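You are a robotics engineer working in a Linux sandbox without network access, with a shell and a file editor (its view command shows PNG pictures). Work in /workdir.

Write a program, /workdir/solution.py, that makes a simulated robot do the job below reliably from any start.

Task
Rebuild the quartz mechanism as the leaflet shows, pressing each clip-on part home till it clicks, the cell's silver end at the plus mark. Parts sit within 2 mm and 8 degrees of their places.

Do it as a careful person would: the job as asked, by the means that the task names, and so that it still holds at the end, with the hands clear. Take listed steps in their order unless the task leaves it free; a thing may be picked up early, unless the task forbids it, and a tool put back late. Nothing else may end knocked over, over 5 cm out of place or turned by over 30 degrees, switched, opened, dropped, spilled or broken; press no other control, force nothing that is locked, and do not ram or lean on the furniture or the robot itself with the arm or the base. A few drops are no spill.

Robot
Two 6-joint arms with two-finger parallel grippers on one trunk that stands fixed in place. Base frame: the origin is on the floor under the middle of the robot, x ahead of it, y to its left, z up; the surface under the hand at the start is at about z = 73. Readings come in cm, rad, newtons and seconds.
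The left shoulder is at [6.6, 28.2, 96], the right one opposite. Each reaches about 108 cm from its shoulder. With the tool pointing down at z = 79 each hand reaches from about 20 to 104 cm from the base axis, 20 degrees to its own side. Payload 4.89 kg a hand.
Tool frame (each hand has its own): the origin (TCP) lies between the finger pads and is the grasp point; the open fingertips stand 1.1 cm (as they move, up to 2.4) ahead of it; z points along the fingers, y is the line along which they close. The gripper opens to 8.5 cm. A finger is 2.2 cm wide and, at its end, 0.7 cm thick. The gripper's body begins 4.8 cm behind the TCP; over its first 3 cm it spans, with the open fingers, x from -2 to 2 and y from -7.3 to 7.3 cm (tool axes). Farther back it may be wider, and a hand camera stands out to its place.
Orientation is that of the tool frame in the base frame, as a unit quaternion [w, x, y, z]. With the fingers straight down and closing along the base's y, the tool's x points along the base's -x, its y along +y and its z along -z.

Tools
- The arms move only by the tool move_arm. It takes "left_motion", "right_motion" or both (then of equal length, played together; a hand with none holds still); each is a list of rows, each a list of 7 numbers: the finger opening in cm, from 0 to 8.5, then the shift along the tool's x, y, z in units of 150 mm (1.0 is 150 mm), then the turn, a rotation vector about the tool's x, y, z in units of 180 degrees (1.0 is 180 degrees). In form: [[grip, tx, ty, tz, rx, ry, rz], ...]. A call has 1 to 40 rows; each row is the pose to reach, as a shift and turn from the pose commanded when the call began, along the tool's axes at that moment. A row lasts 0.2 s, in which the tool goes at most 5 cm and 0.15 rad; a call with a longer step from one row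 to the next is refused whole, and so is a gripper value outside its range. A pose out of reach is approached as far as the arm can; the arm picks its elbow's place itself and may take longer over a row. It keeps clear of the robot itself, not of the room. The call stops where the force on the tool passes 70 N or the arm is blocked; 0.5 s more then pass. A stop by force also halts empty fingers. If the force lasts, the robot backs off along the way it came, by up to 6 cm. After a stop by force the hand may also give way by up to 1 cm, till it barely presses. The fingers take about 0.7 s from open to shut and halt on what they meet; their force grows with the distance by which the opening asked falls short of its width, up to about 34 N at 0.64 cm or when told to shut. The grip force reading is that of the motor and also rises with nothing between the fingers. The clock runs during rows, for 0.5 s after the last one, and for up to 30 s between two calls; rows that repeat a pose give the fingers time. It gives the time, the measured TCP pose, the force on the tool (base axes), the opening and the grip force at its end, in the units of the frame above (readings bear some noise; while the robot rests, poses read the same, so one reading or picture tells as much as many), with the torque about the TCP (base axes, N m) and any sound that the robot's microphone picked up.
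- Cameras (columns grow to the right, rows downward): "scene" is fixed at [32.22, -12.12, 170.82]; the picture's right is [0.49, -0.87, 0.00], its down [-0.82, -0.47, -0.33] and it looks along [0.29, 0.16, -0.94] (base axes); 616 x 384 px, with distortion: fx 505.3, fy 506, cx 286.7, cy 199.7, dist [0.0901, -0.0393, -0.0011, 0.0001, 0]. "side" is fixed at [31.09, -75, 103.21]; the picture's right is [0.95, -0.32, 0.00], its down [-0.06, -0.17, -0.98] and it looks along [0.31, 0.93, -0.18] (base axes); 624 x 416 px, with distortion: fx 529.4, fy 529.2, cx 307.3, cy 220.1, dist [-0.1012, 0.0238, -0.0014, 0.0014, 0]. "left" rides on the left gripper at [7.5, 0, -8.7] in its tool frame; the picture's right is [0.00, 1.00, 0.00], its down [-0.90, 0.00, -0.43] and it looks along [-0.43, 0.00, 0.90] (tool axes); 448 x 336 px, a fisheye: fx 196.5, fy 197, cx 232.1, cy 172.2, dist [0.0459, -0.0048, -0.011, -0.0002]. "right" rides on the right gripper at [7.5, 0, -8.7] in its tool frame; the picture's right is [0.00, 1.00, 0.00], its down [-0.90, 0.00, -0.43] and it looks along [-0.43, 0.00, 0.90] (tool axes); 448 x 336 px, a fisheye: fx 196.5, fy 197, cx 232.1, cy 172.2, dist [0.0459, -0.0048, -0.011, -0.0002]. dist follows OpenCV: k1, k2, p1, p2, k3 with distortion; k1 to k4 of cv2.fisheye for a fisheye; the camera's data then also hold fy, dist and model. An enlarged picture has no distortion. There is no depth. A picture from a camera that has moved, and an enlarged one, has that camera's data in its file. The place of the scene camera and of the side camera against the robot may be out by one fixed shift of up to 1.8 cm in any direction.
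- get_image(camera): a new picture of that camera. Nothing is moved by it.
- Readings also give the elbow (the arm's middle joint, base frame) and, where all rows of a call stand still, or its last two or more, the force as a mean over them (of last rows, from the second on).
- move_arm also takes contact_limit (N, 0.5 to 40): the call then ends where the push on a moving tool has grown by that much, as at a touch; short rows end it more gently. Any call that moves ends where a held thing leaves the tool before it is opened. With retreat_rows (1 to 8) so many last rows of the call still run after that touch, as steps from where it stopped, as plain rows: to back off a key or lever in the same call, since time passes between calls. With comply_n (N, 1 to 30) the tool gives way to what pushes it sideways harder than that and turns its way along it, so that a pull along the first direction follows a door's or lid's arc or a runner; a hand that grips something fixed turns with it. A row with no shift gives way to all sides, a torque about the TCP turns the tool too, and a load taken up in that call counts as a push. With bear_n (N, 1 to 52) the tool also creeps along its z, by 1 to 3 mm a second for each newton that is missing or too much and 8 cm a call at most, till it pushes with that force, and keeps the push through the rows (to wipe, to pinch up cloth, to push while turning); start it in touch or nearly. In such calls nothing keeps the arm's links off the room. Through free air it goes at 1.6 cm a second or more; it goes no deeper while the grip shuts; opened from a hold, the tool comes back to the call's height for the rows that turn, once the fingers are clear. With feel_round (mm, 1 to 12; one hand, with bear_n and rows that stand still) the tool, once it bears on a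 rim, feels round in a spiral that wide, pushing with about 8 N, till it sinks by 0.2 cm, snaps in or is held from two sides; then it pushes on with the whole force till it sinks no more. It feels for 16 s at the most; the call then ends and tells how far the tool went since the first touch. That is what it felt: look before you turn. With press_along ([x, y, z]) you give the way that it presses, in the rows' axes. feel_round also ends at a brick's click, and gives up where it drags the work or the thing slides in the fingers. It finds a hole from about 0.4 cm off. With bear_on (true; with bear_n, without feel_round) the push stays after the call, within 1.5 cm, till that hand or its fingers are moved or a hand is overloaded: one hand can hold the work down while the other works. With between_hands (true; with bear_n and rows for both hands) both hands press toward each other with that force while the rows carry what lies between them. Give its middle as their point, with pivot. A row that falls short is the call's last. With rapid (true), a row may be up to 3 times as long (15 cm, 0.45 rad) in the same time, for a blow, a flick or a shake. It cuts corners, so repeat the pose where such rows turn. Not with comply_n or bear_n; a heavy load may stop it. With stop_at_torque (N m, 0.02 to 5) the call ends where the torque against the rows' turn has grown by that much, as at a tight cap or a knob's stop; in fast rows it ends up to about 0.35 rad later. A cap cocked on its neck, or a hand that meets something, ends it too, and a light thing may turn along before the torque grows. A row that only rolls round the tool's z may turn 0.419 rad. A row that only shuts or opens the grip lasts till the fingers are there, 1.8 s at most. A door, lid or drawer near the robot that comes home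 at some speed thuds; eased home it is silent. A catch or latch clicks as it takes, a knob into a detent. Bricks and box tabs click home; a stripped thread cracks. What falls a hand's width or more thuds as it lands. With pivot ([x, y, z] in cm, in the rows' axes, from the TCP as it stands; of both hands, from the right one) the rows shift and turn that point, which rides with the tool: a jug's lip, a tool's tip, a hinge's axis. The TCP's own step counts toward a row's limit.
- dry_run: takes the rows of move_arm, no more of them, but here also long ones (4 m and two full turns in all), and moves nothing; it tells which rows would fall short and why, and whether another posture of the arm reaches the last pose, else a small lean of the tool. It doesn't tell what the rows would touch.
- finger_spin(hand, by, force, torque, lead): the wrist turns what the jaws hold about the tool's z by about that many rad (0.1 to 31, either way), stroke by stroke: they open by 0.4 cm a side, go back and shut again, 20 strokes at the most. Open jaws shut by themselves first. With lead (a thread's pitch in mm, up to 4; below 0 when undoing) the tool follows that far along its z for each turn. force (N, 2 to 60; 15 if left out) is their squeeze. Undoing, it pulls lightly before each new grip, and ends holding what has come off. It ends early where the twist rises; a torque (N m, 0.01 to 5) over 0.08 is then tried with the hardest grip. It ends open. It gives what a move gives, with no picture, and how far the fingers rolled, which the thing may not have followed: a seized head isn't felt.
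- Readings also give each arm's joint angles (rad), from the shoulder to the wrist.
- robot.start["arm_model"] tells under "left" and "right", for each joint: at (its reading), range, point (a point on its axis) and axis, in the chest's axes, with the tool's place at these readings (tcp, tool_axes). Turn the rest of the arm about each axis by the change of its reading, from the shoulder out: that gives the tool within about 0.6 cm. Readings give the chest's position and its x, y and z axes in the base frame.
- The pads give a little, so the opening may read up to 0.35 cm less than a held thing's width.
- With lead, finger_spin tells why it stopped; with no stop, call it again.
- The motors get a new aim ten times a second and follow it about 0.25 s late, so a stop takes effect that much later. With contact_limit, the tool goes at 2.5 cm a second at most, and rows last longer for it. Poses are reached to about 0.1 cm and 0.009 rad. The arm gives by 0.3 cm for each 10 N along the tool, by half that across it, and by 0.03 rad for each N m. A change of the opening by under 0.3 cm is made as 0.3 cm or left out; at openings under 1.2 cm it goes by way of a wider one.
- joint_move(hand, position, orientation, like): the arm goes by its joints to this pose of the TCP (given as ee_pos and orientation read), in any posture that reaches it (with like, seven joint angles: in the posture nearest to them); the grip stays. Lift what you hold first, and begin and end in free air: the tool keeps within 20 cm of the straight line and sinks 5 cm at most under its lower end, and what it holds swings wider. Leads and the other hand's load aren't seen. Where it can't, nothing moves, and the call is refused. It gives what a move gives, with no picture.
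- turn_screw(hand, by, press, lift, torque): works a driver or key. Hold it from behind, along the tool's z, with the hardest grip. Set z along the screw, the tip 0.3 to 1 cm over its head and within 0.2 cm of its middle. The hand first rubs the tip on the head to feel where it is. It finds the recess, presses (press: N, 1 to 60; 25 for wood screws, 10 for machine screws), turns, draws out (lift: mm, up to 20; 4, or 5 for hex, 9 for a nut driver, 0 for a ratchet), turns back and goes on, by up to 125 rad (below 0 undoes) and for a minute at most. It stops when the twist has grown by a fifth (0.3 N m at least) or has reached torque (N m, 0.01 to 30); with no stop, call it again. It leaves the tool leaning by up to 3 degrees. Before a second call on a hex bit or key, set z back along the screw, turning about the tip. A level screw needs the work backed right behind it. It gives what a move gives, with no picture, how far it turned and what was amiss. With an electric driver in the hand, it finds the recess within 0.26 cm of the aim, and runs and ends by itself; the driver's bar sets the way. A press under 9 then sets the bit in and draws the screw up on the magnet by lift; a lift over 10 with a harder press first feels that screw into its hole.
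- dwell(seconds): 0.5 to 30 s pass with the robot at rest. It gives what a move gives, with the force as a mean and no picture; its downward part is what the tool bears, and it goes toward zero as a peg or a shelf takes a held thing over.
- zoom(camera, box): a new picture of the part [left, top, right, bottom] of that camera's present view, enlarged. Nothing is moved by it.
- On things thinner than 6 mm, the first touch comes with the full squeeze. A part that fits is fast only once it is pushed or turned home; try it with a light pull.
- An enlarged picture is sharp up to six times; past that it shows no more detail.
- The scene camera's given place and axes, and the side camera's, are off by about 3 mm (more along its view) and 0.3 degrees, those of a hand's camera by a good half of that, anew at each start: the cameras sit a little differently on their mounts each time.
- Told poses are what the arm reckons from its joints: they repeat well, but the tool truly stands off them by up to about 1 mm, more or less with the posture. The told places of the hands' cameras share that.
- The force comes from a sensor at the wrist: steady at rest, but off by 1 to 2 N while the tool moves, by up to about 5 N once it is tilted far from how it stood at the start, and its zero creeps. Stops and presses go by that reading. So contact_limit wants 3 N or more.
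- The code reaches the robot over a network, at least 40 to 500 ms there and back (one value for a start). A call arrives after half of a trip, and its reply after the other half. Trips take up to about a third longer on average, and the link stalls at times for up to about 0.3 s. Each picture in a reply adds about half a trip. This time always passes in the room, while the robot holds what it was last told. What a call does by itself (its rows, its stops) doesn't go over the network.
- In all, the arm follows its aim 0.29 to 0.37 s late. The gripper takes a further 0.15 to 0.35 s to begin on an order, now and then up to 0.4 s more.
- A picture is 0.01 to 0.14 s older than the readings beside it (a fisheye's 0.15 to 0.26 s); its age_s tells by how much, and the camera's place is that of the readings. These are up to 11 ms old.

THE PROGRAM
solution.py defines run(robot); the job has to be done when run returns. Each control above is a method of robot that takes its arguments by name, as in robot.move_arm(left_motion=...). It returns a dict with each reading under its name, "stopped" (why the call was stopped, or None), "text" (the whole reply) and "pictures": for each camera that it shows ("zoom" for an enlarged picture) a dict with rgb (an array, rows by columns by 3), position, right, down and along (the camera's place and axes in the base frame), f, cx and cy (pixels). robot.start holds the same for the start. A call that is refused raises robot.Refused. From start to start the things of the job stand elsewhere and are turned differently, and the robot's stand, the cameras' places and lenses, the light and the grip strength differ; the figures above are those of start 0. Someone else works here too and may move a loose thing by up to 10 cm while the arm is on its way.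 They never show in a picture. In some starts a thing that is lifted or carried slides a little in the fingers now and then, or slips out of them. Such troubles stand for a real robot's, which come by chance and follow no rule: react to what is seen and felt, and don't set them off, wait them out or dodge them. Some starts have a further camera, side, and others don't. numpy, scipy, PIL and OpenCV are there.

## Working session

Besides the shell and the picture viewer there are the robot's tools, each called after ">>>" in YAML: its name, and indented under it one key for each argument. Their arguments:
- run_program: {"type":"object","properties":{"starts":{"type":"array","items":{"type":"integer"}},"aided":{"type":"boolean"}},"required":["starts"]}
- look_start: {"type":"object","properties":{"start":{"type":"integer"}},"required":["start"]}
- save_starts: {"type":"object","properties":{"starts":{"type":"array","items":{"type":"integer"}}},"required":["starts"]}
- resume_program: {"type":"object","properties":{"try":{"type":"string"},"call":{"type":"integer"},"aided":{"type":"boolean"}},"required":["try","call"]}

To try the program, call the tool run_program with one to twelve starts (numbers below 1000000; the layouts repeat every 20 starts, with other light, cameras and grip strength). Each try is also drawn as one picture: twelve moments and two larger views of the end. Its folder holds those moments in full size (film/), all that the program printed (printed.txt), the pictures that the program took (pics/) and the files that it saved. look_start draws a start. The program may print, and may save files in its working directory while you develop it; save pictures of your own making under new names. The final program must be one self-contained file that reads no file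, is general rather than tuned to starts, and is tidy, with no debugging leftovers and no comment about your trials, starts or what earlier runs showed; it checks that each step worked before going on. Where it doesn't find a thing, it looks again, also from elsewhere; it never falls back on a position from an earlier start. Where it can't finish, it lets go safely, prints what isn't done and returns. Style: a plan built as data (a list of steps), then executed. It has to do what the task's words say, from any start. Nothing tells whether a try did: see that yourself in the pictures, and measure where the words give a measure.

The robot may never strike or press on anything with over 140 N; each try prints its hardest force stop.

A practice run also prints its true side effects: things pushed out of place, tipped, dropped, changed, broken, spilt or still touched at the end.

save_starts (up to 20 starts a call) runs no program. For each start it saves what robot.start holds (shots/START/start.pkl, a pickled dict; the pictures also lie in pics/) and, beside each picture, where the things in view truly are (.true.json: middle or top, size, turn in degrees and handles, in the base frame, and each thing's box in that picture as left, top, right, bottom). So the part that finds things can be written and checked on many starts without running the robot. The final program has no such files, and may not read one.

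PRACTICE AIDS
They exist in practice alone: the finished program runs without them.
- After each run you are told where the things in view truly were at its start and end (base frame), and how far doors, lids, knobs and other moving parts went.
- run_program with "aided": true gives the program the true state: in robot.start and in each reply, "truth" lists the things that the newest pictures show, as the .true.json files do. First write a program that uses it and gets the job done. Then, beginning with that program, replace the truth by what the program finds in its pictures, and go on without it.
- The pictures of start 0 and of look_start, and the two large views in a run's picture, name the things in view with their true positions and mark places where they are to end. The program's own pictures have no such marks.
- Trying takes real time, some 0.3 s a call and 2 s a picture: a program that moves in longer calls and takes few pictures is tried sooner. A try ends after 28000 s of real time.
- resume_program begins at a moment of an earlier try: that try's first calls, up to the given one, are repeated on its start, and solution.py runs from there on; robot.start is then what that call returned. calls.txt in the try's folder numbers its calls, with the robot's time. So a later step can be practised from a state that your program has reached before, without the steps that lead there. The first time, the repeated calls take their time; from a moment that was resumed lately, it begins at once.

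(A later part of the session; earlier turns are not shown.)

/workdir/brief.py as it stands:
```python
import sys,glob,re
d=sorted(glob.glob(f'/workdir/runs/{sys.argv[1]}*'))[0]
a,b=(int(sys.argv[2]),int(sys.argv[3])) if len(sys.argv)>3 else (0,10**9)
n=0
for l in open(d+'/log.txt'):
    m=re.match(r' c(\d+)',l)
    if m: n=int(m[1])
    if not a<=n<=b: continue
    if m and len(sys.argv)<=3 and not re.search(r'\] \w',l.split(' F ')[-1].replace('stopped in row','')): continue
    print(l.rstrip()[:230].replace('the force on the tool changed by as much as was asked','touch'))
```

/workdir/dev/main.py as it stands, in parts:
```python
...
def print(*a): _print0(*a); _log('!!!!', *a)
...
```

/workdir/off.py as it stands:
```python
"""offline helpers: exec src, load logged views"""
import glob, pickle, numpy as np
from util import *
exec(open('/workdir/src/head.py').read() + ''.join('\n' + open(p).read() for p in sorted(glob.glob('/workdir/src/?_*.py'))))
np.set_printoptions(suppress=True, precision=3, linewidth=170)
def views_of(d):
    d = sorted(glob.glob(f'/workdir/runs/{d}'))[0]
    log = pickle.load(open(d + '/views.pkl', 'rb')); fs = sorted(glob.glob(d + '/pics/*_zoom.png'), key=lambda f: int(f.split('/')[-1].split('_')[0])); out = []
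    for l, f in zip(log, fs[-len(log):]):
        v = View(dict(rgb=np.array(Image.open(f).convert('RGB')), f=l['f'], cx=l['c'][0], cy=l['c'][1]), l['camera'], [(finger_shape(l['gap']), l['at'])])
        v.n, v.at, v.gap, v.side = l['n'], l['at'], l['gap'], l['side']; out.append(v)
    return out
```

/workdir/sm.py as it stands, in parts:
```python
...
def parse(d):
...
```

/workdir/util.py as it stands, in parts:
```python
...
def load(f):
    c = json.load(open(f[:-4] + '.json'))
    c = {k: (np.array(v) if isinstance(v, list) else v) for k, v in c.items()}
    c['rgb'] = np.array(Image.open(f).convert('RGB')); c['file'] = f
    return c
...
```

```bash
cd /workdir && python3 brief.py 032_start28 297 340 | grep -v "fit[0-9]* gold"
```

```text
 c298 t492 r n12 g3.00  -> [61.2, -18.3, 80.67] gap 2.97 F [0.8, 0.27, 0.18]
   fit273 other measure_in_slot pic[299] sup 0.39 at [ 60.916 -18.311  73.997] yaw -84.2 d [ 0.  0. -0.] r [-0.   0.   0.4]
   fit274 other measure_in_slot pic[299] sup 0.45 at [ 60.914 -18.315  74.003] yaw -83.9 d [ 0.01 -0.    0.  ] r [-0.   0.   0.7]
   fit275 other measure_in_slot pic[299] sup 0.50 at [ 60.913 -18.323  74.007] yaw -84.2 d [ 0.   -0.    0.01] r [-0.   0.   0.5]
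 c300 t494 r n6 g3.00  -> [61.19, -18.17, 82.15] gap 2.97 F [0.59, 0.37, 0.38]
   fit276 other measure_in_slot pic[301] sup 0.45 at [ 60.918 -18.31   74.   ] yaw -84.5 d [ 0.01  0.01 -0.  ] r [0.  0.  0.1]
   fit277 other measure_in_slot pic[301] sup 0.52 at [ 60.918 -18.312  74.001] yaw -84.5 d [0.01 0.01 0.  ] r [0.  0.  0.1]
   fit278 other measure_in_slot pic[301] sup 0.65 at [ 60.918 -18.317  74.001] yaw -84.8 d [0.02 0.01 0.  ] r [ 0.   0.  -0.1]
 c302 t496 r n1 g1.13  -> [61.21, -18.32, 82.16] gap 1.16 F [0.2, 0.0, 0.4]
 c303 t498 r n7 g1.13 con4.0 -> [61.22, -18.3, 79.15] gap 1.16 F [0.4, 0.2, 0.8]
 c304 t500 r n3 g1.13  -> [61.21, -18.3, 79.15] gap 1.16 F [0.56, 0.08, 0.64]
 c305 t501 r n3 g1.13 con4.0 -> [61.22, -18.3, 77.78] gap 1.16 F [0.4, 0.2, 0.9]
 c306 t503 r n2 g0.00  -> [61.22, -18.29, 77.78] gap 0.17 F [0.51, 0.25, 0.94]
 c307 t504 r n3 g0.00  -> [61.2, -18.31, 80.27] gap 0.17 F [0.3, 0.2, 0.1]
== examine gold contact c307 t504
   HOME [67.717  4.867 78.241]
 c308 t509 r n17 g0.00  -> [69.75, 2.86, 83.44] gap 0.17 F [0.32, 0.08, 0.16]
   HELD gold contact [ 0.321  0.134 -3.774] change [ 0.018  0.003 -0.001] tilt [ 0.1 -5.3] sup 0.54 pic 309
   TRUE [69.5, 3.1, 80.6] 1 inhand [ 0.27  0.   -2.85] seen [ 0.32  0.05 -2.88]
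== line_up gold contact c309 t509
   HOME [67.741  4.842 78.24 ]
 c310 t511 r n8 g0.00  -> [67.74, 4.82, 79.23] gap 0.17 F [0.15, 0.07, 0.32]
   HELD gold contact [ 0.335 -0.036 -3.781] change [ 0.014 -0.17  -0.007] tilt [0.1 0. ] sup 0.74 pic 311
   TRUE [67.5, 5.1, 76.4] 2 inhand [ 0.24 -0.01 -2.84] seen [ 0.34 -0.04 -2.88]
   HOME [67.741  4.842 78.24 ]
 c312 t514 r n8 g0.00  -> [69.73, 3.78, 83.4] gap 0.17 F [0.12, 0.13, 0.14]
   HELD gold contact [ 0.322 -0.031 -3.781] change [ 0.    -0.165 -0.007] tilt [ 0.1 -0.1] sup 0.57 pic 313
   TRUE [69.5, 4.0, 80.5] 1 inhand [ 0.23  0.05 -2.91] seen [ 0.32 -0.03 -2.88]
   HOME [67.74   5.016 78.25 ]
 c314 t517 r n8 g0.00  -> [67.75, 5.07, 79.23] gap 0.17 F [0.42, 0.4, 0.28]
   HELD gold contact [ 0.323 -0.031 -3.782] change [ 0.001  0.    -0.001] tilt [ 0.1 -0.1] sup 0.84 pic 315
   TRUE [67.5, 5.1, 76.4] 4 inhand [ 0.24 -0.03 -2.83] seen [ 0.33 -0.03 -2.88]
   fit307 housing measure_housing pic[316, 315] sup 0.75 at [64.079  7.734 74.417] yaw -90.0 d [-0.02  0.01 -0.05] r [-0.  -0.1  0.2]
   HOME [67.757  5.003 78.197]
 c317 t519 r n3 g0.00  -> [67.79, 4.97, 78.96] gap 0.13 F [0.51, 0.21, 0.57]
== insert gold contact c317 t519
 c318 t521 r n7 g0.00  -> [67.74, 5.07, 78.77] gap 0.17 F [-4.7, 0.9, 10.2]
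 c319 t522 r n1 g0.00  -> [67.71, 5.02, 78.94] gap 0.17 F [0.3, 0.3, 0.4]
 c320 t524 r n7 g0.00  -> [67.75, 5.07, 78.75] gap 0.17 F [-2.0, 0.0, 10.0]
 c321 t525 r n1 g0.00  -> [67.69, 4.97, 78.95] gap 0.17 F [0.2, 0.2, 0.4]
 c322 t527 r n7 g0.00  -> [67.71, 5.07, 78.75] gap 0.17 F [-2.2, 0.2, 10.1]
 c323 t528 r n1 g0.00  -> [67.66, 4.98, 78.93] gap 0.17 F [0.1, 0.4, 0.3]
 c324 t531 r n7 g0.00  -> [67.83, 5.07, 78.75] gap 0.17 F [-2.0, 0.5, 10.2]
 c325 t532 r n1 g0.00  -> [67.82, 5.01, 78.93] gap 0.17 F [0.2, 0.1, 0.4]
 c326 t534 r n7 g0.00  -> [67.78, 4.99, 78.76] gap 0.17 F [-0.7, 0.6, 10.2]
 c327 t535 r n1 g0.00  -> [67.73, 4.88, 78.93] gap 0.17 F [0.3, 0.0, -0.1]
 c328 t537 r n7 g0.00  -> [67.75, 5.12, 78.38] gap 0.17 F [-1.0, 0.1, 4.0]
 c329 t538 r n2 g0.00  -> [67.75, 5.12, 78.38] gap 0.17 F [-0.9, 0.1, 3.9]
== press_held gold contact c329 t538
 c330 t540 r n3 g0.00  -> [67.74, 5.09, 78.37] gap 0.17 F [-0.46, 0.94, 7.87]
 c331 t541 r n3 g0.00  -> [67.75, 5.14, 78.35] gap 0.17 F [-2.08, 0.32, 11.88]
 c332 t542 r n3 g0.00  -> [67.74, 5.16, 78.23] gap 0.17 F [-2.31, 0.88, 14.59]
 c333 t544 r n3 g0.00  -> [67.72, 5.23, 78.2] gap 0.17 F [-0.87, 1.11, 18.67]
 c334 t545 r n2 g0.00  -> [67.73, 5.21, 78.22] gap 0.17 F [0.2, -0.1, 1.0]
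!!!! press_held (gold contact): the gold contact did not click
== recover gold contact c334 t545
 c335 t547 r n6 g0.00  -> [67.69, 5.2, 83.41] gap 0.17 F [0.3, 0.4, -0.9] heard: snap
== take gold contact c335 t547
== examine gold contact c335 t547
   HOME [67.757  5.003 78.25 ]
 c336 t549 r n5 g0.00  -> [69.74, 4.07, 83.38] gap 0.17 F [-0.14, 0.23, -0.77]
   HELD gold contact [ 0.316 -0.041 -3.781] change [-0.005 -0.01  -0.   ] tilt [-0.   0.3] sup 0.73 pic 337
   TRUE [69.5, 4.0, 80.5] 9 inhand [ 0.25  0.09 -2.88] seen [ 0.32 -0.04 -2.88]
== line_up gold contact c337 t549
   HOME [67.745  5.025 78.251]
 c338 t552 r n9 g0.00  -> [67.77, 5.03, 79.26] gap 0.17 F [0.27, 0.49, -0.16]
   HELD gold contact [ 0.31  -0.031 -3.781] change [-0.006  0.01   0.   ] tilt [-0.1 -0. ] sup 0.66 pic 339
   TRUE [67.5, 4.9, 76.4] 7 inhand [ 0.26  0.11 -2.86] seen [ 0.31 -0.03 -2.88]
   fit322 housing measure_housing pic[340, 339] sup 0.37 at [64.039  7.453 74.512] yaw -89.9 d [-0.03 -0.04  0.04] r [ 0.  -0.   0.1]
   fit323 housing measure_housing pic[340, 339] sup 0.39 at [64.212  7.386 74.551] yaw -87.6 d [ 0.01 -0.04  0.08] r [ 0.  -0.   0.3]
!!!! line_up (gold contact): the housing is not to be seen
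== recover gold contact c340 t552
```

```bash
cd /workdir && ls runs/032_start35 runs/032_start35/film; python3 brief.py 032_start35 50 113 | grep -v "fit[0-9]* \(rotor\|copper\|other\|circuit\) measure" | cut -c1-170 | head -90
```

```text
runs/032_start35:
calls.txt
ck115.pkl
ck127.pkl
ck131.pkl
ck135.pkl
ck139.pkl
ck28.pkl
ck51.pkl
ck73.pkl
ck92.pkl
film
film.png
fits.pkl
log.txt
pics
printed.txt
solution.py
views.pkl

runs/032_start35/film:
00_0s.png
01_21s.png
02_52s.png
03_75s.png
04_92s.png
05_112s.png
06_124s.png
07_147s.png
08_178s.png
09_211s.png
10_236s.png
11_276s.png
 c50 t94 r n5 g8.50  -> [52.74, 6.66, 80.44] gap 8.53 F [-0.92, 0.28, 0.36]
   fit111 stator plate is_seated pic[51] sup 0.83 at [52.665  6.644 74.48 ] yaw -90.3 d [-0.   -0.03  0.01] r [ 0.  -0.  -0.2]
== take rotor c51 t94
 c52 t98 r n12 g3.00  -> [41.8, -1.62, 80.58] gap 3.04 F [-0.2, 0.53, 0.17]
 c54 t100 r n1 g1.56  -> [41.8, -1.62, 80.58] gap 1.51 F [-0.6, 0.4, 0.4]
 c55 t103 r n7 g1.56 con4.0 -> [41.84, -1.6, 77.41] gap 1.51 F [-0.2, 0.6, 0.1]
 c56 t104 r n3 g1.56  -> [41.83, -1.6, 77.41] gap 1.51 F [-0.25, 0.51, 0.13]
 c57 t106 r n3 g1.56 con4.0 -> [41.77, -1.72, 76.11] gap 1.51 F [-0.2, 0.3, 0.1]
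 c58 t107 r n2 g0.00  -> [41.87, -1.75, 76.09] gap 0.55 F [-0.45, 0.46, 0.29]
 c59 t109 r n3 g0.00  -> [41.82, -1.76, 78.65] gap 0.55 F [0.0, 0.7, -0.5]
== examine rotor c59 t109
   HOME [51.62   5.469 77.571]
 c60 t112 r n8 g0.00  -> [40.6, -1.52, 83.38] gap 0.55 F [-0.01, 0.34, -0.42]
   HELD rotor [ 0.024 -0.    -3.106] change [ 0.015 -0.    -0.006] tilt [0.9 0. ] sup 0.63 pic 61
   TRUE [40.6, -1.5, 81.2] 0 inhand [-0.   -0.01 -2.18] seen [ 0.04 -0.   -2.16]
== line_up rotor c61 t112
   HOME [51.669  5.511 77.576]
 c62 t115 r n13 g0.00  -> [51.67, 5.5, 80.14] gap 0.55 F [-0.08, 0.44, -0.18]
   HELD rotor [ 0.03   0.001 -3.103] change [0.006 0.001 0.003] tilt [0.2 0. ] sup 0.58 pic 63
   TRUE [51.6, 5.5, 78.0] 1 inhand [ 0.03 -0.05 -2.14] seen [ 0.03  0.   -2.15]
   fit119 housing measure_housing pic[64, 63] sup 0.81 at [54.08   2.724 74.44 ] yaw -90.0 d [-0.01  0.04 -0.03] r [-0.1 -0.  -0. ]
   HOME [51.639  5.473 77.545]
 c65 t118 r n3 g0.00  -> [51.65, 5.42, 79.66] gap 0.55 F [-0.43, 0.27, 0.15]
 c66 t119 r n3 g0.00  -> [51.67, 5.49, 79.66] gap 0.55 F [-0.42, 0.36, 0.14]
 c67 t121 r n3 g0.00  -> [51.67, 5.5, 79.55] gap 0.55 F [-0.4, 0.42, 0.11]
== insert rotor c67 t121
 c68 t123 r n7 g0.00  -> [51.63, 5.41, 78.87] gap 0.55 F [-0.2, 0.5, -0.2]
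 c69 t124 r n2 g0.00 con8.0 -> [51.62, 5.44, 78.28] gap 0.55 F [-0.1, 0.0, -0.2]
== release rotor c69 t124
 c70 t126 r n2 g0.95  -> [51.62, 5.44, 78.27] gap 0.99 F [-0.12, 0.24, 0.14]
 c71 t128 r n4 g0.95  -> [51.57, 5.42, 81.28] gap 0.99 F [-0.2, 0.2, -0.7]
== inspect rotor c71 t128
 c72 t131 r n5 g8.50  -> [51.57, 5.42, 81.28] gap 8.53 F [-0.22, 0.09, -0.92]
   fit120 rotor is_seated pic[73] sup 0.83 at [51.57   5.453 74.469] yaw -90.0 d [-0.    0.01 -0.  ] r [0.  0.1 0. ]
== take copper coil c73 t131
 c74 t134 r n10 g3.00  -> [53.91, -10.94, 80.63] gap 2.96 F [-0.24, 0.46, -0.45]
   fit121 copper coil measure pic[75] sup 0.75 at [ 53.345 -10.877  74.859] yaw -88.3 d [ 0.    0.01 -0.  ] r [-0.   0.  -0.5]
   fit122 copper coil measure pic[75] sup 0.75 at [ 53.345 -10.877  74.86 ] yaw -88.3 d [-0.06  0.01 -0.  ] r [-0.   0.   3.5]
   fit123 copper coil measure pic[75] sup 0.75 at [ 53.345 -10.877  74.86 ] yaw -88.3 d [ 0.1   0.02 -0.  ] r [-0.   0.  -4.5]
 c76 t136 r n1 g2.00  -> [53.94, -10.85, 80.63] gap 1.97 F [-0.5, 0.5, 0.1]
 c77 t138 r n3 g2.00  -> [53.95, -10.84, 79.12] gap 1.97 F [-0.15, 0.43, 0.14]
 c78 t139 r n3 g2.00 con4.0 -> [53.94, -10.85, 77.76] gap 1.97 F [-0.2, 0.2, 0.3]
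 c79 t141 r n2 g0.00  -> [53.94, -10.85, 77.75] gap 0.99 F [-0.18, 0.22, 0.37]
 c80 t143 r n3 g0.00  -> [53.9, -10.86, 80.2] gap 0.99 F [-0.2, 0.5, -0.7]
== examine copper coil c80 t143
   HOME [53.203  6.625 77.506]
 c81 t148 r n19 g0.00  -> [57.17, 15.62, 83.28] gap 0.99 F [-0.28, 0.13, -0.23]
   fit124 copper coil measure_held pic[82] sup 0.68 at [56.577 15.586 80.405] yaw -90.1 d [0.01 0.02 0.02] r [ 0.  -0.6 -0.2]
   fit125 copper coil measure_held pic[82] sup 0.59 at [56.545 15.587 80.318] yaw -90.1 d [ 0.14 -0.    0.16] r [-0.  -2.6  0. ]
   fit126 copper coil measure_held pic[82] sup 0.66 at [56.549 15.585 80.443] yaw -90.2 d [-0.01  0.    0.04] r [ 0.  -0.2 -0.1]
   HELD copper coil [ 0.605  0.021 -2.873] change [0.01  0.021 0.018] tilt [-0.6 -0. ] sup 0.68 pic 82
   TRUE [56.5, 15.6, 81.0] 0 inhand [ 0.68  0.01 -2.28] seen [ 0.6   0.02 -2.27]
== line_up copper coil c82 t148
   HOME [53.181  6.647 77.494]
 c83 t151 r n12 g0.00  -> [53.17, 6.67, 78.67] gap 0.99 F [-0.11, 0.39, 0.18]
   fit127 copper coil measure_held pic[84] sup 0.68 at [52.582  6.64  75.807] yaw -90.1 d [ 0.02 -0.01  0.02] r [-0.  -0.5 -0.2]
   fit128 copper coil measure_held pic[84] sup 0.62 at [52.56   6.643 75.726] yaw -90.2 d [ 0.12 -0.    0.17] r [-0.  -2.4 -0.1]
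   fit129 copper coil measure_held pic[84] sup 0.65 at [52.566  6.644 75.719] yaw -90.2 d [ 0.28 -0.    0.42] r [-0.  -2.3 -0.1]
   HELD copper coil [ 0.628  0.016 -2.854] change [ 0.024 -0.005  0.019] tilt [-1.1  0. ] sup 0.68 pic 84
   TRUE [52.6, 6.6, 76.4] 1 inhand [ 0.6   0.06 -2.26] seen [ 0.62  0.02 -2.25]
   fit130 housing measure_housing pic[85, 84] sup 0.81 at [54.069  2.742 74.446] yaw -90.0 d [ 0.02  0.03 -0.02] r [-0.   0.   0.1]
   HOME [53.166  6.664 77.471]
 c86 t154 r n3 g0.00  -> [53.18, 6.65, 78.36] gap 0.99 F [-0.16, 0.34, 0.16]
== insert copper coil c86 t154
 c87 t156 r n7 g0.00  -> [53.08, 6.7, 77.63] gap 0.99 F [-0.5, 0.7, 0.1]
 c88 t157 r n2 g0.00  -> [53.12, 6.71, 77.49] gap 0.99 F [-0.7, 0.2, 1.0]
== release copper coil c88 t157
 c89 t159 r n2 g1.39  -> [53.11, 6.7, 77.5] gap 1.39 F [-0.28, 0.55, 0.29]
 c90 t161 r n4 g1.39  -> [53.13, 6.68, 80.46] gap 1.39 F [-0.4, 0.6, -0.3]
== inspect copper coil c90 t161
 c91 t163 r n5 g8.50  -> [53.1, 6.68, 80.44] gap 8.47 F [-0.32, 0.37, -0.6]
   fit131 copper coil is_seated pic[92] sup 0.80 at [52.474  6.62  74.614] yaw -90.0 d [-0.01 -0.02 -0.  ] r [ 0.   0.3 -0. ]
== take circuit card c92 t163
 c93 t168 r n16 g3.00  -> [53.47, -18.23, 80.56] gap 3.04 F [-0.01, 0.08, -0.28]
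 c95 t170 r n1 g1.17  -> [53.55, -18.24, 80.56] gap 1.13 F [-0.4, 0.0, -0.4]
 c96 t172 r n5 g1.17 con4.0 -> [53.48, -18.23, 78.54] gap 1.13 F [-0.5, -0.1, 0.2]
 c97 t173 r n3 g1.17  -> [53.49, -18.23, 78.55] gap 1.13 F [-0.31, -0.11, 0.07]
 c98 t175 r n3 g1.17  -> [53.59, -18.28, 78.56] gap 1.13 F [-0.56, 0.12, 0.11]
 c99 t176 r n3 g1.17 con4.0 -> [53.5, -18.24, 77.31] gap 1.13 F [-0.5, -0.1, 0.2]
 c100 t178 r n2 g0.00  -> [53.5, -18.24, 77.32] gap 0.17 F [-0.29, -0.02, 0.08]
 c101 t179 r n3 g0.00  -> [53.51, -18.24, 79.76] gap 0.17 F [-0.5, 0.5, -0.6]
== examine circuit card c101 t179
   HOME [54.731  1.308 77.801]
 c102 t184 r n15 g0.00  -> [41.73, -2.66, 83.4] gap 0.17 F [-0.64, 0.42, -0.28]
   fit135 circuit card measure_held pic[103] sup 0.97 at [41.737 -0.513 80.089] yaw -90.3 d [-0.02  0.   -0.  ] r [-0.   0.1  0. ]
   fit136 circuit card measure_held pic[103] sup 1.00 at [41.737 -0.596 80.008] yaw -90.3 d [ 0.06 -0.    0.17] r [-0.   1.3  0. ]
   fit137 circuit card measure_held pic[103] sup 1.00 at [41.737 -0.596 80.009] yaw -90.3 d [ 0.12 -0.    0.14] r [-0.  -4.7  0. ]
   HELD circuit card [ 2.114  0.001 -3.332] change [-0.02   0.001 -0.001] tilt [0.1 0. ] sup 0.97 pic 103
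   TRUE [41.6, -0.5, 81.1] 0 inhand [ 2.14  0.14 -2.32] seen [ 2.12  0.   -2.38]
== line_up circuit card c103 t184
```

View /workdir/runs/032_start35/film/10_236s.png

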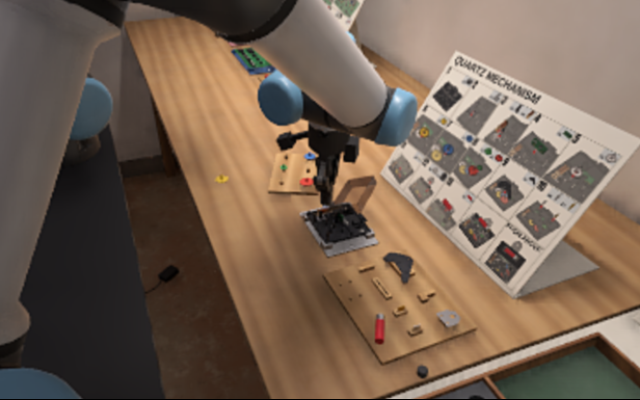

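```bash
cd /workdir && python3 show.py 032_start35 p115 p117 p125 p129
```

```text
(no output)
```

View /workdir/v/a.png

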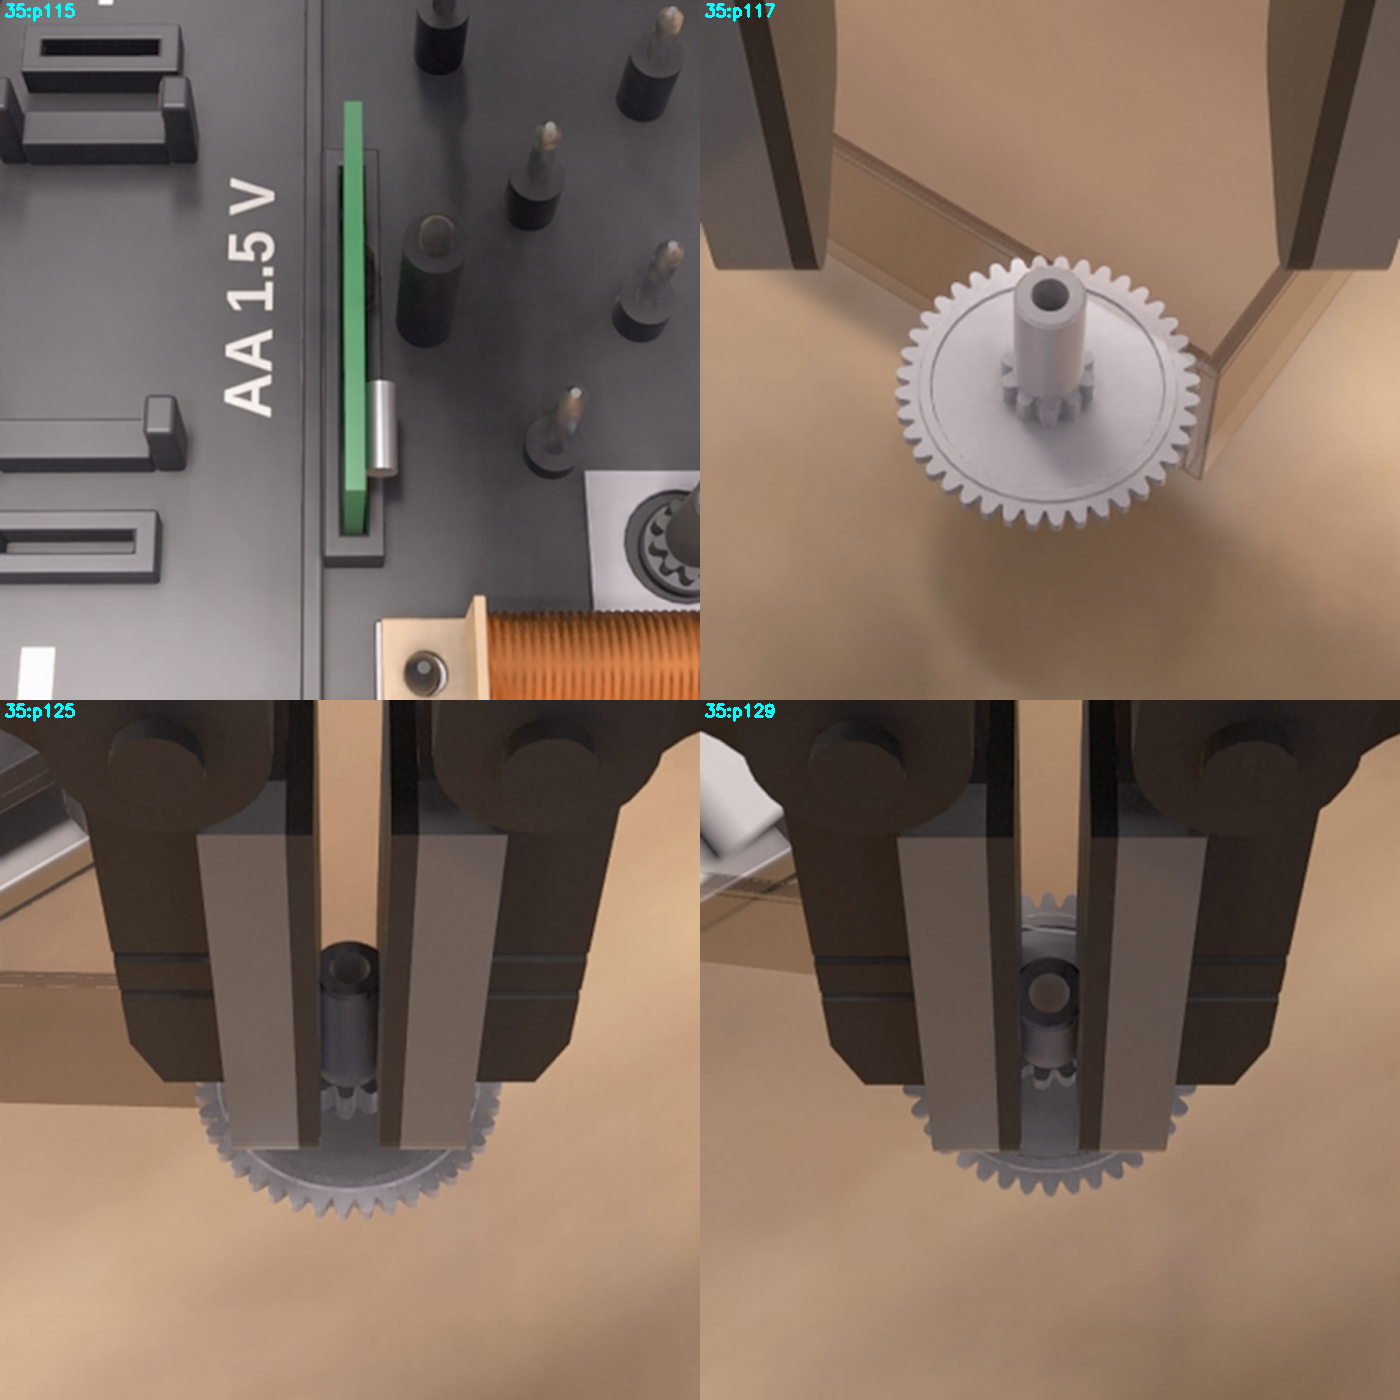

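```bash
cd /workdir && python3 - <<'E'
import json,glob
for f in sorted(glob.glob('shots/15/pics/*.true.json'))[:1]:
    d=json.load(open(f)); 
    th=d['things'] if isinstance(d,dict) else d
    for t in th: print(t)
E
grep -n "white gear measure " runs/032_start35/log.txt; grep -n "LIKELIEST" runs/032_start35/log.txt
```

```text
{'name': 'stator plate', 'centre': [60.1, -20.8, 75.0], 'size': [2.4, 3.8, 0.2], 'yaw': -88.0, 'tilt': 0, 'foot_top_z': [74.9, 75.1], 'box': [39, 124, 52, 142]}
{'name': 'copper coil', 'centre': [53.3, -10.9, 75.5], 'size': [1.0, 3.8, 1.2], 'yaw': -88.0, 'tilt': 0, 'foot_top_z': [74.9, 76.1], 'box': [58, 88, 72, 110]}
{'name': 'rotor', 'centre': [41.8, -1.7, 73.9], 'size': [0.9, 0.9, 1.9], 'yaw': 161.0, 'tilt': 0, 'foot_top_z': [73.0, 74.9], 'box': [92, 30, 104, 40]}
{'name': 'white gear', 'centre': [36.3, 4.7, 75.7], 'size': [2.3, 2.3, 1.6], 'yaw': -86.0, 'tilt': 1, 'foot_top_z': [74.9, 76.5], 'box': [114, -9, 133, 8]}
{'name': 'yellow gear', 'centre': [37.2, 28.8, 73.7], 'size': [2.7, 2.7, 1.4], 'yaw': 81.0, 'tilt': 0, 'foot_top_z': [73.0, 74.4], 'box': [250, -14, 269, 1]}
{'name': 'blue gear', 'centre': [58.5, 28.0, 75.5], 'size': [2.5, 2.5, 1.1], 'yaw': -116.0, 'tilt': 0, 'foot_top_z': [74.9, 76.0], 'box': [247, 101, 263, 117]}
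{'name': 'red gear', 'centre': [53.7, 18.1, 75.4], 'size': [2.9, 2.9, 0.9], 'yaw': -116.0, 'tilt': 0, 'foot_top_z': [74.9, 75.8], 'box': [187, 73, 205, 91]}
{'name': 'green gear', 'centre': [51.1, 25.5, 75.4], 'size': [1.5, 1.5, 0.9], 'yaw': -116.0, 'tilt': 0, 'foot_top_z': [74.9, 75.8], 'box': [236, 60, 246, 70]}
{'name': 'circuit card', 'centre': [53.3, -16.1, 74.9], 'size': [3.8, 0.5, 1.9], 'yaw': -88.0, 'tilt': 5, 'foot_top_z': [74.0, 75.9], 'box': [44, 99, 58, 106]}
{'name': 'bridge plate', 'centre': [59.4, -13.1, 75.0], 'size': [7.6, 4.7, 0.3], 'yaw': -88.0, 'tilt': 0, 'foot_top_z': [74.9, 75.2], 'box': [49, 114, 76, 139]}
{'name': 'gold contact', 'centre': [53.7, -21.7, 74.9], 'size': [0.2, 1.2, 1.8], 'yaw': -88.0, 'tilt': 5, 'foot_top_z': [74.0, 75.8], 'box': [35, 104, 41, 111]}
{'name': 'silver contact', 'centre': [53.8, -26.0, 74.9], 'size': [0.2, 1.2, 1.8], 'yaw': -88.0, 'tilt': 5, 'foot_top_z': [74.0, 75.8], 'box': [26, 108, 32, 115]}
{'name': 'smoky cover', 'centre': [39.6, 9.1, 74.1], 'size': [10.1, 5.9, 2.2], 'yaw': 97.0, 'tilt': 0, 'foot_top_z': [73.0, 75.2], 'box': [107, -14, 183, 40]}
{'name': 'setting wheel', 'centre': [51.3, -31.9, 73.6], 'size': [1.5, 1.5, 1.2], 'yaw': 78.0, 'tilt': 0, 'foot_top_z': [73.0, 74.1], 'box': [19, 100, 26, 109]}
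{'name': 'hanger plate', 'centre': [59.9, -25.9, 75.0], 'size': [3.0, 3.0, 0.2], 'yaw': -88.0, 'tilt': 0, 'foot_top_z': [74.9, 75.0], 'box': [30, 127, 39, 142]}
{'name': 'red cell', 'centre': [49.0, -23.8, 74.7], 'size': [5.0, 1.4, 1.4], 'yaw': 59.0, 'tilt': 0, 'foot_top_z': [74.0, 75.4], 'box': [23, 78, 43, 103]}
263:   fit143 white gear measure pic[117] sup 0.82 at [36.319  4.666 74.959] yaw 0.1 d [ 0.04  0.03 -0.09] r [0.  0.  0.1]
264:   fit144 white gear measure pic[117] sup 0.81 at [36.319  4.666 74.959] yaw 0.1 d [ 0.03  0.04 -0.09] r [ 0.   0.  -1.7]
265:   fit145 white gear measure pic[117] sup 0.81 at [36.318  4.665 74.96 ] yaw 9.1 d [ 0.05  0.06 -0.09] r [0.  0.  1.9]
84:   LIKELIEST red cell 0.57 [ 49.  -23.8  74. ]
86:   LIKELIEST yellow gear 0.71 [37.2 28.7 73. ]
88:   LIKELIEST white gear 0.72 [36.3  4.7 75. ]
90:   LIKELIEST setting wheel 0.42 [ 51.3 -31.5  73. ]
92:   LIKELIEST rotor 0.53 [41.8 -1.7 73. ]
94:   LIKELIEST smoky cover 0.49 [39.5  9.3 74. ]
```

```bash
cd /workdir && for d in runs/02[5-9]* runs/03*; do [ -f $d/log.txt ] && awk -v d=$d '/^== /{a=$0} /left the tool/ && /^ c/{print d, "|", a, "|", $1,$2,$3,$4, $7,$8,$9, $11}; /not in the fingers|missed the/{print d, "|", a, "|", $0}' $d/log.txt; done | cut -c1-220
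```

```text
runs/026_start10 | == take silver contact c277 t401 | !!!! take (silver contact): the fingers missed the silver contact
runs/026_start10 | == take silver contact c285 t413 | !!!! take (silver contact): the fingers missed the silver contact
runs/026_start10 | == take silver contact c293 t423 | !!!! take (silver contact): the fingers missed the silver contact
runs/026_start4 | == take stator plate c28 t47 | !!!! take (stator plate): the fingers missed the stator plate
runs/027_start11 | == examine green gear c184 t289 | c185 t292 l n12 [42.77, -1.18, 83.36] 0.0
runs/027_start12 | == examine rotor c60 t115 | c61 t118 l n11 [62.84, 21.64, 83.39] 0.0
runs/027_start15 | == take white gear c113 t195 | !!!! take (white gear): the fingers missed the white gear
runs/027_start15 | == take white gear c205 t337 | !!!! take (white gear): the fingers missed the white gear
runs/027_start17 | == take white gear c118 t170 | !!!! take (white gear): the fingers missed the white gear
runs/027_start17 | == examine blue gear c205 t298 | c206 t300 l n10 [50.01, 8.02, 83.44] 0.0
runs/027_start17 | == examine green gear c264 t383 | c265 t385 r n18 [41.49, 4.24, 83.39] 0.0
runs/030_start11 | == put_back red cell c296 t512 | c297 t515 l n12 [34.7, -18.95, 83.2] 0.0
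runs/031_start23 | == line_up red gear c203 t376 | c204 t378 l n13 [55.09, 3.57, 83.39] 0.0
runs/031_start23 | == take gold contact c301 t544 | c311 t561 r n3 [65.7, -18.97, 80.31] 0.0
runs/031_start35 | == take circuit card c91 t159 | c98 t172 r n3 [53.59, -18.02, 80.33] 0.0
runs/032_start17 | == examine white gear c122 t196 | c123 t198 l n10 [55.78, 8.49, 83.42] 0.0
runs/032_start28 | == examine red gear c203 t342 | c204 t345 l n15 [48.56, 13.54, 83.51] 0.0
```

```bash
cd /workdir && python3 - <<'E'
import glob,numpy as np
from sm import parse
for d in sorted(glob.glob('runs/02[6-9]*')+glob.glob('runs/03*')):
    try: P=parse(d)
    except Exception as e: continue
    print(d[5:], ' | '.join(f"{p['name'][:4]} {p['arm']} pr{p['probes']} {p['snap']} "+' '.join(f"{h[1][1]:.0f}/{h[2]:.2f}" for h in p['held']) for p in P if 'contact' in p['name']))
E
```

```text
026_start0 
026_start1 
026_start10 silv r pr1 None  | silv ? pr0 None  | silv ? pr0 None  | silv ? pr0 None  | silv ? pr0 None 
026_start2 
026_start3 silv r pr1 held24  | gold r pr2 held13 
026_start4 
026_start6 silv r pr1 held13  | gold r pr1 held15 
026_start7 
026_start8 
026_start9 
027_start11 silv r pr1 None 3/0.82 -1/0.92 3/0.89 5/0.53 | silv r pr1 None 3/0.90 3/0.74 | silv r pr1 None 2/0.70 2/0.65 | silv r pr1 None 1/0.68 -0/0.78 | silv r pr1 None 1/0.74 -0/0.83
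027_start12 
027_start13 silv r pr1 None 4/0.94 4/0.59 | silv r pr1 None -0/0.87 -0/0.80 | silv r pr1 None -0/0.66 -0/0.78 | silv r pr1 None -0/0.69 -0/0.79 | silv r pr1 None -0/0.65 -0/0.89
027_start14 silv l pr1 held12 4/0.89 6/0.75 | gold l pr1 held18 -4/0.82 -4/0.80
027_start15 
027_start16 silv r pr1 held14 4/0.78 4/0.63 | gold r pr1 None -3/0.92 -3/0.86 | gold r pr1 None -2/0.81 -3/0.69 | gold r pr1 None -1/0.77 -0/0.71 | gold r pr1 None -2/0.76 -0/0.74 | gold r pr1 None -2/0.65 -1/0.81 -2/0.69 -0/0.63
027_start17 silv r pr1 held12 4/0.77 4/0.71 | gold r pr1 held12 -4/0.79 -4/0.88
027_start18 silv r pr1 held15 4/0.80 -0/0.79 4/0.83 2/0.68 | gold r pr1 held11 -5/0.63 -5/0.59
027_start19 silv r pr1 held14 4/0.74 3/0.61 | gold r pr1 held15 -5/0.73 -5/0.70
027_start4 silv r pr1 held21 3/0.84 3/0.63 | gold r pr1 held13 -4/0.68 -1/0.77
030_start11 silv ? pr0 None 4/0.80 | gold ? pr0 None -3/0.87 | silv ? pr0 None 3/0.83 | gold ? pr0 None -4/0.86
030_start12 silv ? pr0 None 4/0.95 | gold ? pr0 None -3/0.87 | silv ? pr0 None 2/0.93 | gold ? pr0 None 
030_start17 silv ? pr0 None 4/0.79 | gold ? pr0 None -4/0.89 | silv ? pr0 None 4/0.79 | gold ? pr0 None 
031_start20 silv r pr1 held16 5/0.70 -0/0.59 5/0.71 5/0.58 | gold r pr1 held16 -6/0.69 -0/0.71 -6/0.66 -0/0.75
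031_start21 silv r pr1 held15 5/0.77 3/0.54 | gold r pr1 held11 -4/0.85 -4/0.86
031_start22 silv r pr1 held12 4/0.59 -0/0.48 6/0.61 7/0.55 | gold r pr1 held16 -4/0.90 -4/0.76
031_start23 silv r pr1 held14 4/0.83 4/0.68 | gold ? pr0 None  | gold ? pr0 None  | gold ? pr0 None  | gold ? pr0 None  | gold ? pr0 None 
031_start25 
031_start26 
031_start27 silv r pr1 held14 4/0.90 4/0.65 | gold r pr1 held15 -6/0.72 -7/0.64
031_start28 
031_start29 silv l pr1 held13 4/0.92 4/0.69 | gold l pr1 held12 -4/0.84 -4/0.88
031_start30 silv r pr1 held14 4/0.86 4/0.72 | gold r pr1 held14 -4/0.87 -4/0.92
031_start33 silv r pr1 held14 4/0.86 2/0.73 | gold r pr1 held15 -4/0.92 -5/0.77
031_start35 
032_start11 silv r pr1 held18 4/0.92 4/0.49 | gold r pr1 held16 -2/0.87 0/0.79
032_start12 silv r pr1 held16 4/0.94 5/0.71 | gold r pr1 held16 -3/0.88 -0/0.79
032_start17 silv r pr1 held12 4/0.73 5/0.73 | gold r pr1 held11 -4/0.92 -4/0.81
032_start23 
032_start25 silv r pr1 held15 4/0.68 4/0.54 | gold r pr1 held15 -3/0.83 -3/0.71
032_start26 silv r pr1 held15 4/0.87 0/0.42 4/0.90 5/0.61 | gold r pr1 held15 -4/0.94 -4/0.78
032_start28 silv r pr1 held13 4/0.89 4/0.61 | gold r pr6 over1 -5/0.54 0/0.74 -0/0.57 -0/0.84 | gold ? pr0 None 0/0.73 -0/0.66 | gold ? pr0 None 0/0.82 2/0.65 | gold r pr1 None 0/0.75 -0/0.71
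032_start35 
```

```bash
cd /workdir && grep -h "^ c.*left the tool" runs/0[23]*/log.txt | cut -c1-170; for r in 027_start11 027_start12 027_start17 031_start23 032_start17 032_start28; do echo $r; grep -B4 -A0 "^ c.*left the tool" runs/$r/log.txt | grep "^ c" | cut -c1-110; done
```

```text
 c185 t292 l n12 g0.00  -> [42.77, -1.18, 83.36] gap 0.0 F [-0.16, -1.06, -0.16] stopped in row 11 (left hand): the held thing left the tool
 c61 t118 l n11 g0.00  -> [62.84, 21.64, 83.39] gap 0.0 F [-0.7, 0.7, -0.4] stopped in row 6 (left hand): the held thing left the tool
 c206 t300 l n10 g0.00  -> [50.01, 8.02, 83.44] gap 0.0 F [0.5, 0.0, 0.1] stopped in row 5 (left hand): the held thing left the tool
 c265 t385 r n18 g0.00  -> [41.49, 4.24, 83.39] gap 0.0 F [0.1, 0.1, -0.6] stopped in row 5 (right hand): the held thing left the tool
 c297 t515 l n12 g0.00  -> [34.7, -18.95, 83.2] gap 0.0 F [-0.5, -0.1, 0.5] stopped in row 11 (left hand): the held thing left the tool
 c204 t378 l n13 g0.00  -> [55.09, 3.57, 83.39] gap 0.0 F [-0.5, -0.9, 0.3] stopped in row 5 (left hand): the held thing left the tool
 c311 t561 r n3 g0.00  -> [65.7, -18.97, 80.31] gap 0.0 F [0.1, -0.6, 0.0] stopped in row 3 (right hand): the held thing left the tool
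 c98 t172 r n3 g0.00  -> [53.59, -18.02, 80.33] gap 0.0 F [-0.6, 0.1, -0.8] stopped in row 3 (right hand): the held thing left the tool
 c123 t198 l n10 g0.00  -> [55.78, 8.49, 83.42] gap 0.0 F [0.4, -0.1, -0.5] stopped in row 8 (left hand): the held thing left the tool
 c204 t345 l n15 g0.00  -> [48.56, 13.54, 83.51] gap 0.0 F [0.2, -0.9, -1.3] stopped in row 13 (left hand): the held thing left the tool
027_start11
 c183 t288 l n2 g0.00  -> [41.27, 24.67, 77.8] gap 0.56 F [-0.22, 0.12, 0.07] 
 c184 t289 l n3 g0.00  -> [41.28, 24.68, 80.29] gap 0.56 F [-0.7, 0.0, -0.3] 
 c185 t292 l n12 g0.00  -> [42.77, -1.18, 83.36] gap 0.0 F [-0.16, -1.06, -0.16] stopped in row 11 (left hand)
027_start12
 c59 t114 l n2 g0.00  -> [59.97, 38.31, 76.91] gap 0.55 F [-0.52, 0.56, -0.14] 
 c60 t115 l n3 g0.00  -> [59.94, 38.31, 79.39] gap 0.55 F [-0.6, 0.2, -0.8] 
 c61 t118 l n11 g0.00  -> [62.84, 21.64, 83.39] gap 0.0 F [-0.7, 0.7, -0.4] stopped in row 6 (left hand): the 
027_start17
 c204 t296 l n2 g0.00  -> [46.42, 14.64, 78.01] gap 0.53 F [-0.09, -0.02, -0.28] 
 c205 t298 l n3 g0.00  -> [46.48, 14.65, 80.48] gap 0.53 F [0.6, 0.1, 0.0] 
 c206 t300 l n10 g0.00  -> [50.01, 8.02, 83.44] gap 0.0 F [0.5, 0.0, 0.1] stopped in row 5 (left hand): the he
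 c263 t382 r n2 g0.00  -> [41.03, 9.06, 77.8] gap 0.55 F [0.05, -0.03, -0.18] 
 c264 t383 r n3 g0.00  -> [41.01, 9.06, 80.28] gap 0.55 F [0.0, 0.1, -0.9] 
 c265 t385 r n18 g0.00  -> [41.49, 4.24, 83.39] gap 0.0 F [0.1, 0.1, -0.6] stopped in row 5 (right hand): the 
031_start23
 c204 t378 l n13 g0.00  -> [55.09, 3.57, 83.39] gap 0.0 F [-0.5, -0.9, 0.3] stopped in row 5 (left hand): the 
 c307 t555 r n7 g1.13 con4.0 -> [65.75, -18.97, 79.12] gap 1.12 F [0.3, -0.3, 0.4] 
 c308 t556 r n3 g1.13  -> [65.74, -18.97, 79.13] gap 1.12 F [0.18, -0.39, 0.3] 
 c309 t558 r n3 g1.13 con4.0 -> [65.79, -18.95, 77.82] gap 1.12 F [0.4, 0.1, 0.7] 
 c310 t560 r n2 g0.00  -> [65.8, -18.93, 77.81] gap 0.15 F [0.35, 0.39, 0.59] 
 c311 t561 r n3 g0.00  -> [65.7, -18.97, 80.31] gap 0.0 F [0.1, -0.6, 0.0] stopped in row 3 (right hand): the 
032_start17
 c121 t194 l n2 g0.00  -> [61.2, 14.03, 76.0] gap 0.55 F [0.29, 0.33, -0.3] 
 c122 t196 l n3 g0.00  -> [61.16, 14.05, 78.52] gap 0.55 F [0.2, -0.3, -0.6] 
 c123 t198 l n10 g0.00  -> [55.78, 8.49, 83.42] gap 0.0 F [0.4, -0.1, -0.5] stopped in row 8 (left hand): the 
032_start28
 c202 t340 l n2 g0.00  -> [65.84, 20.11, 77.61] gap 0.56 F [0.17, -0.85, -0.91] 
 c203 t342 l n3 g0.00  -> [65.91, 20.12, 80.08] gap 0.56 F [0.0, -1.2, -0.8] 
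 c204 t345 l n15 g0.00  -> [48.56, 13.54, 83.51] gap 0.0 F [0.2, -0.9, -1.3] stopped in row 13 (left hand): th
```

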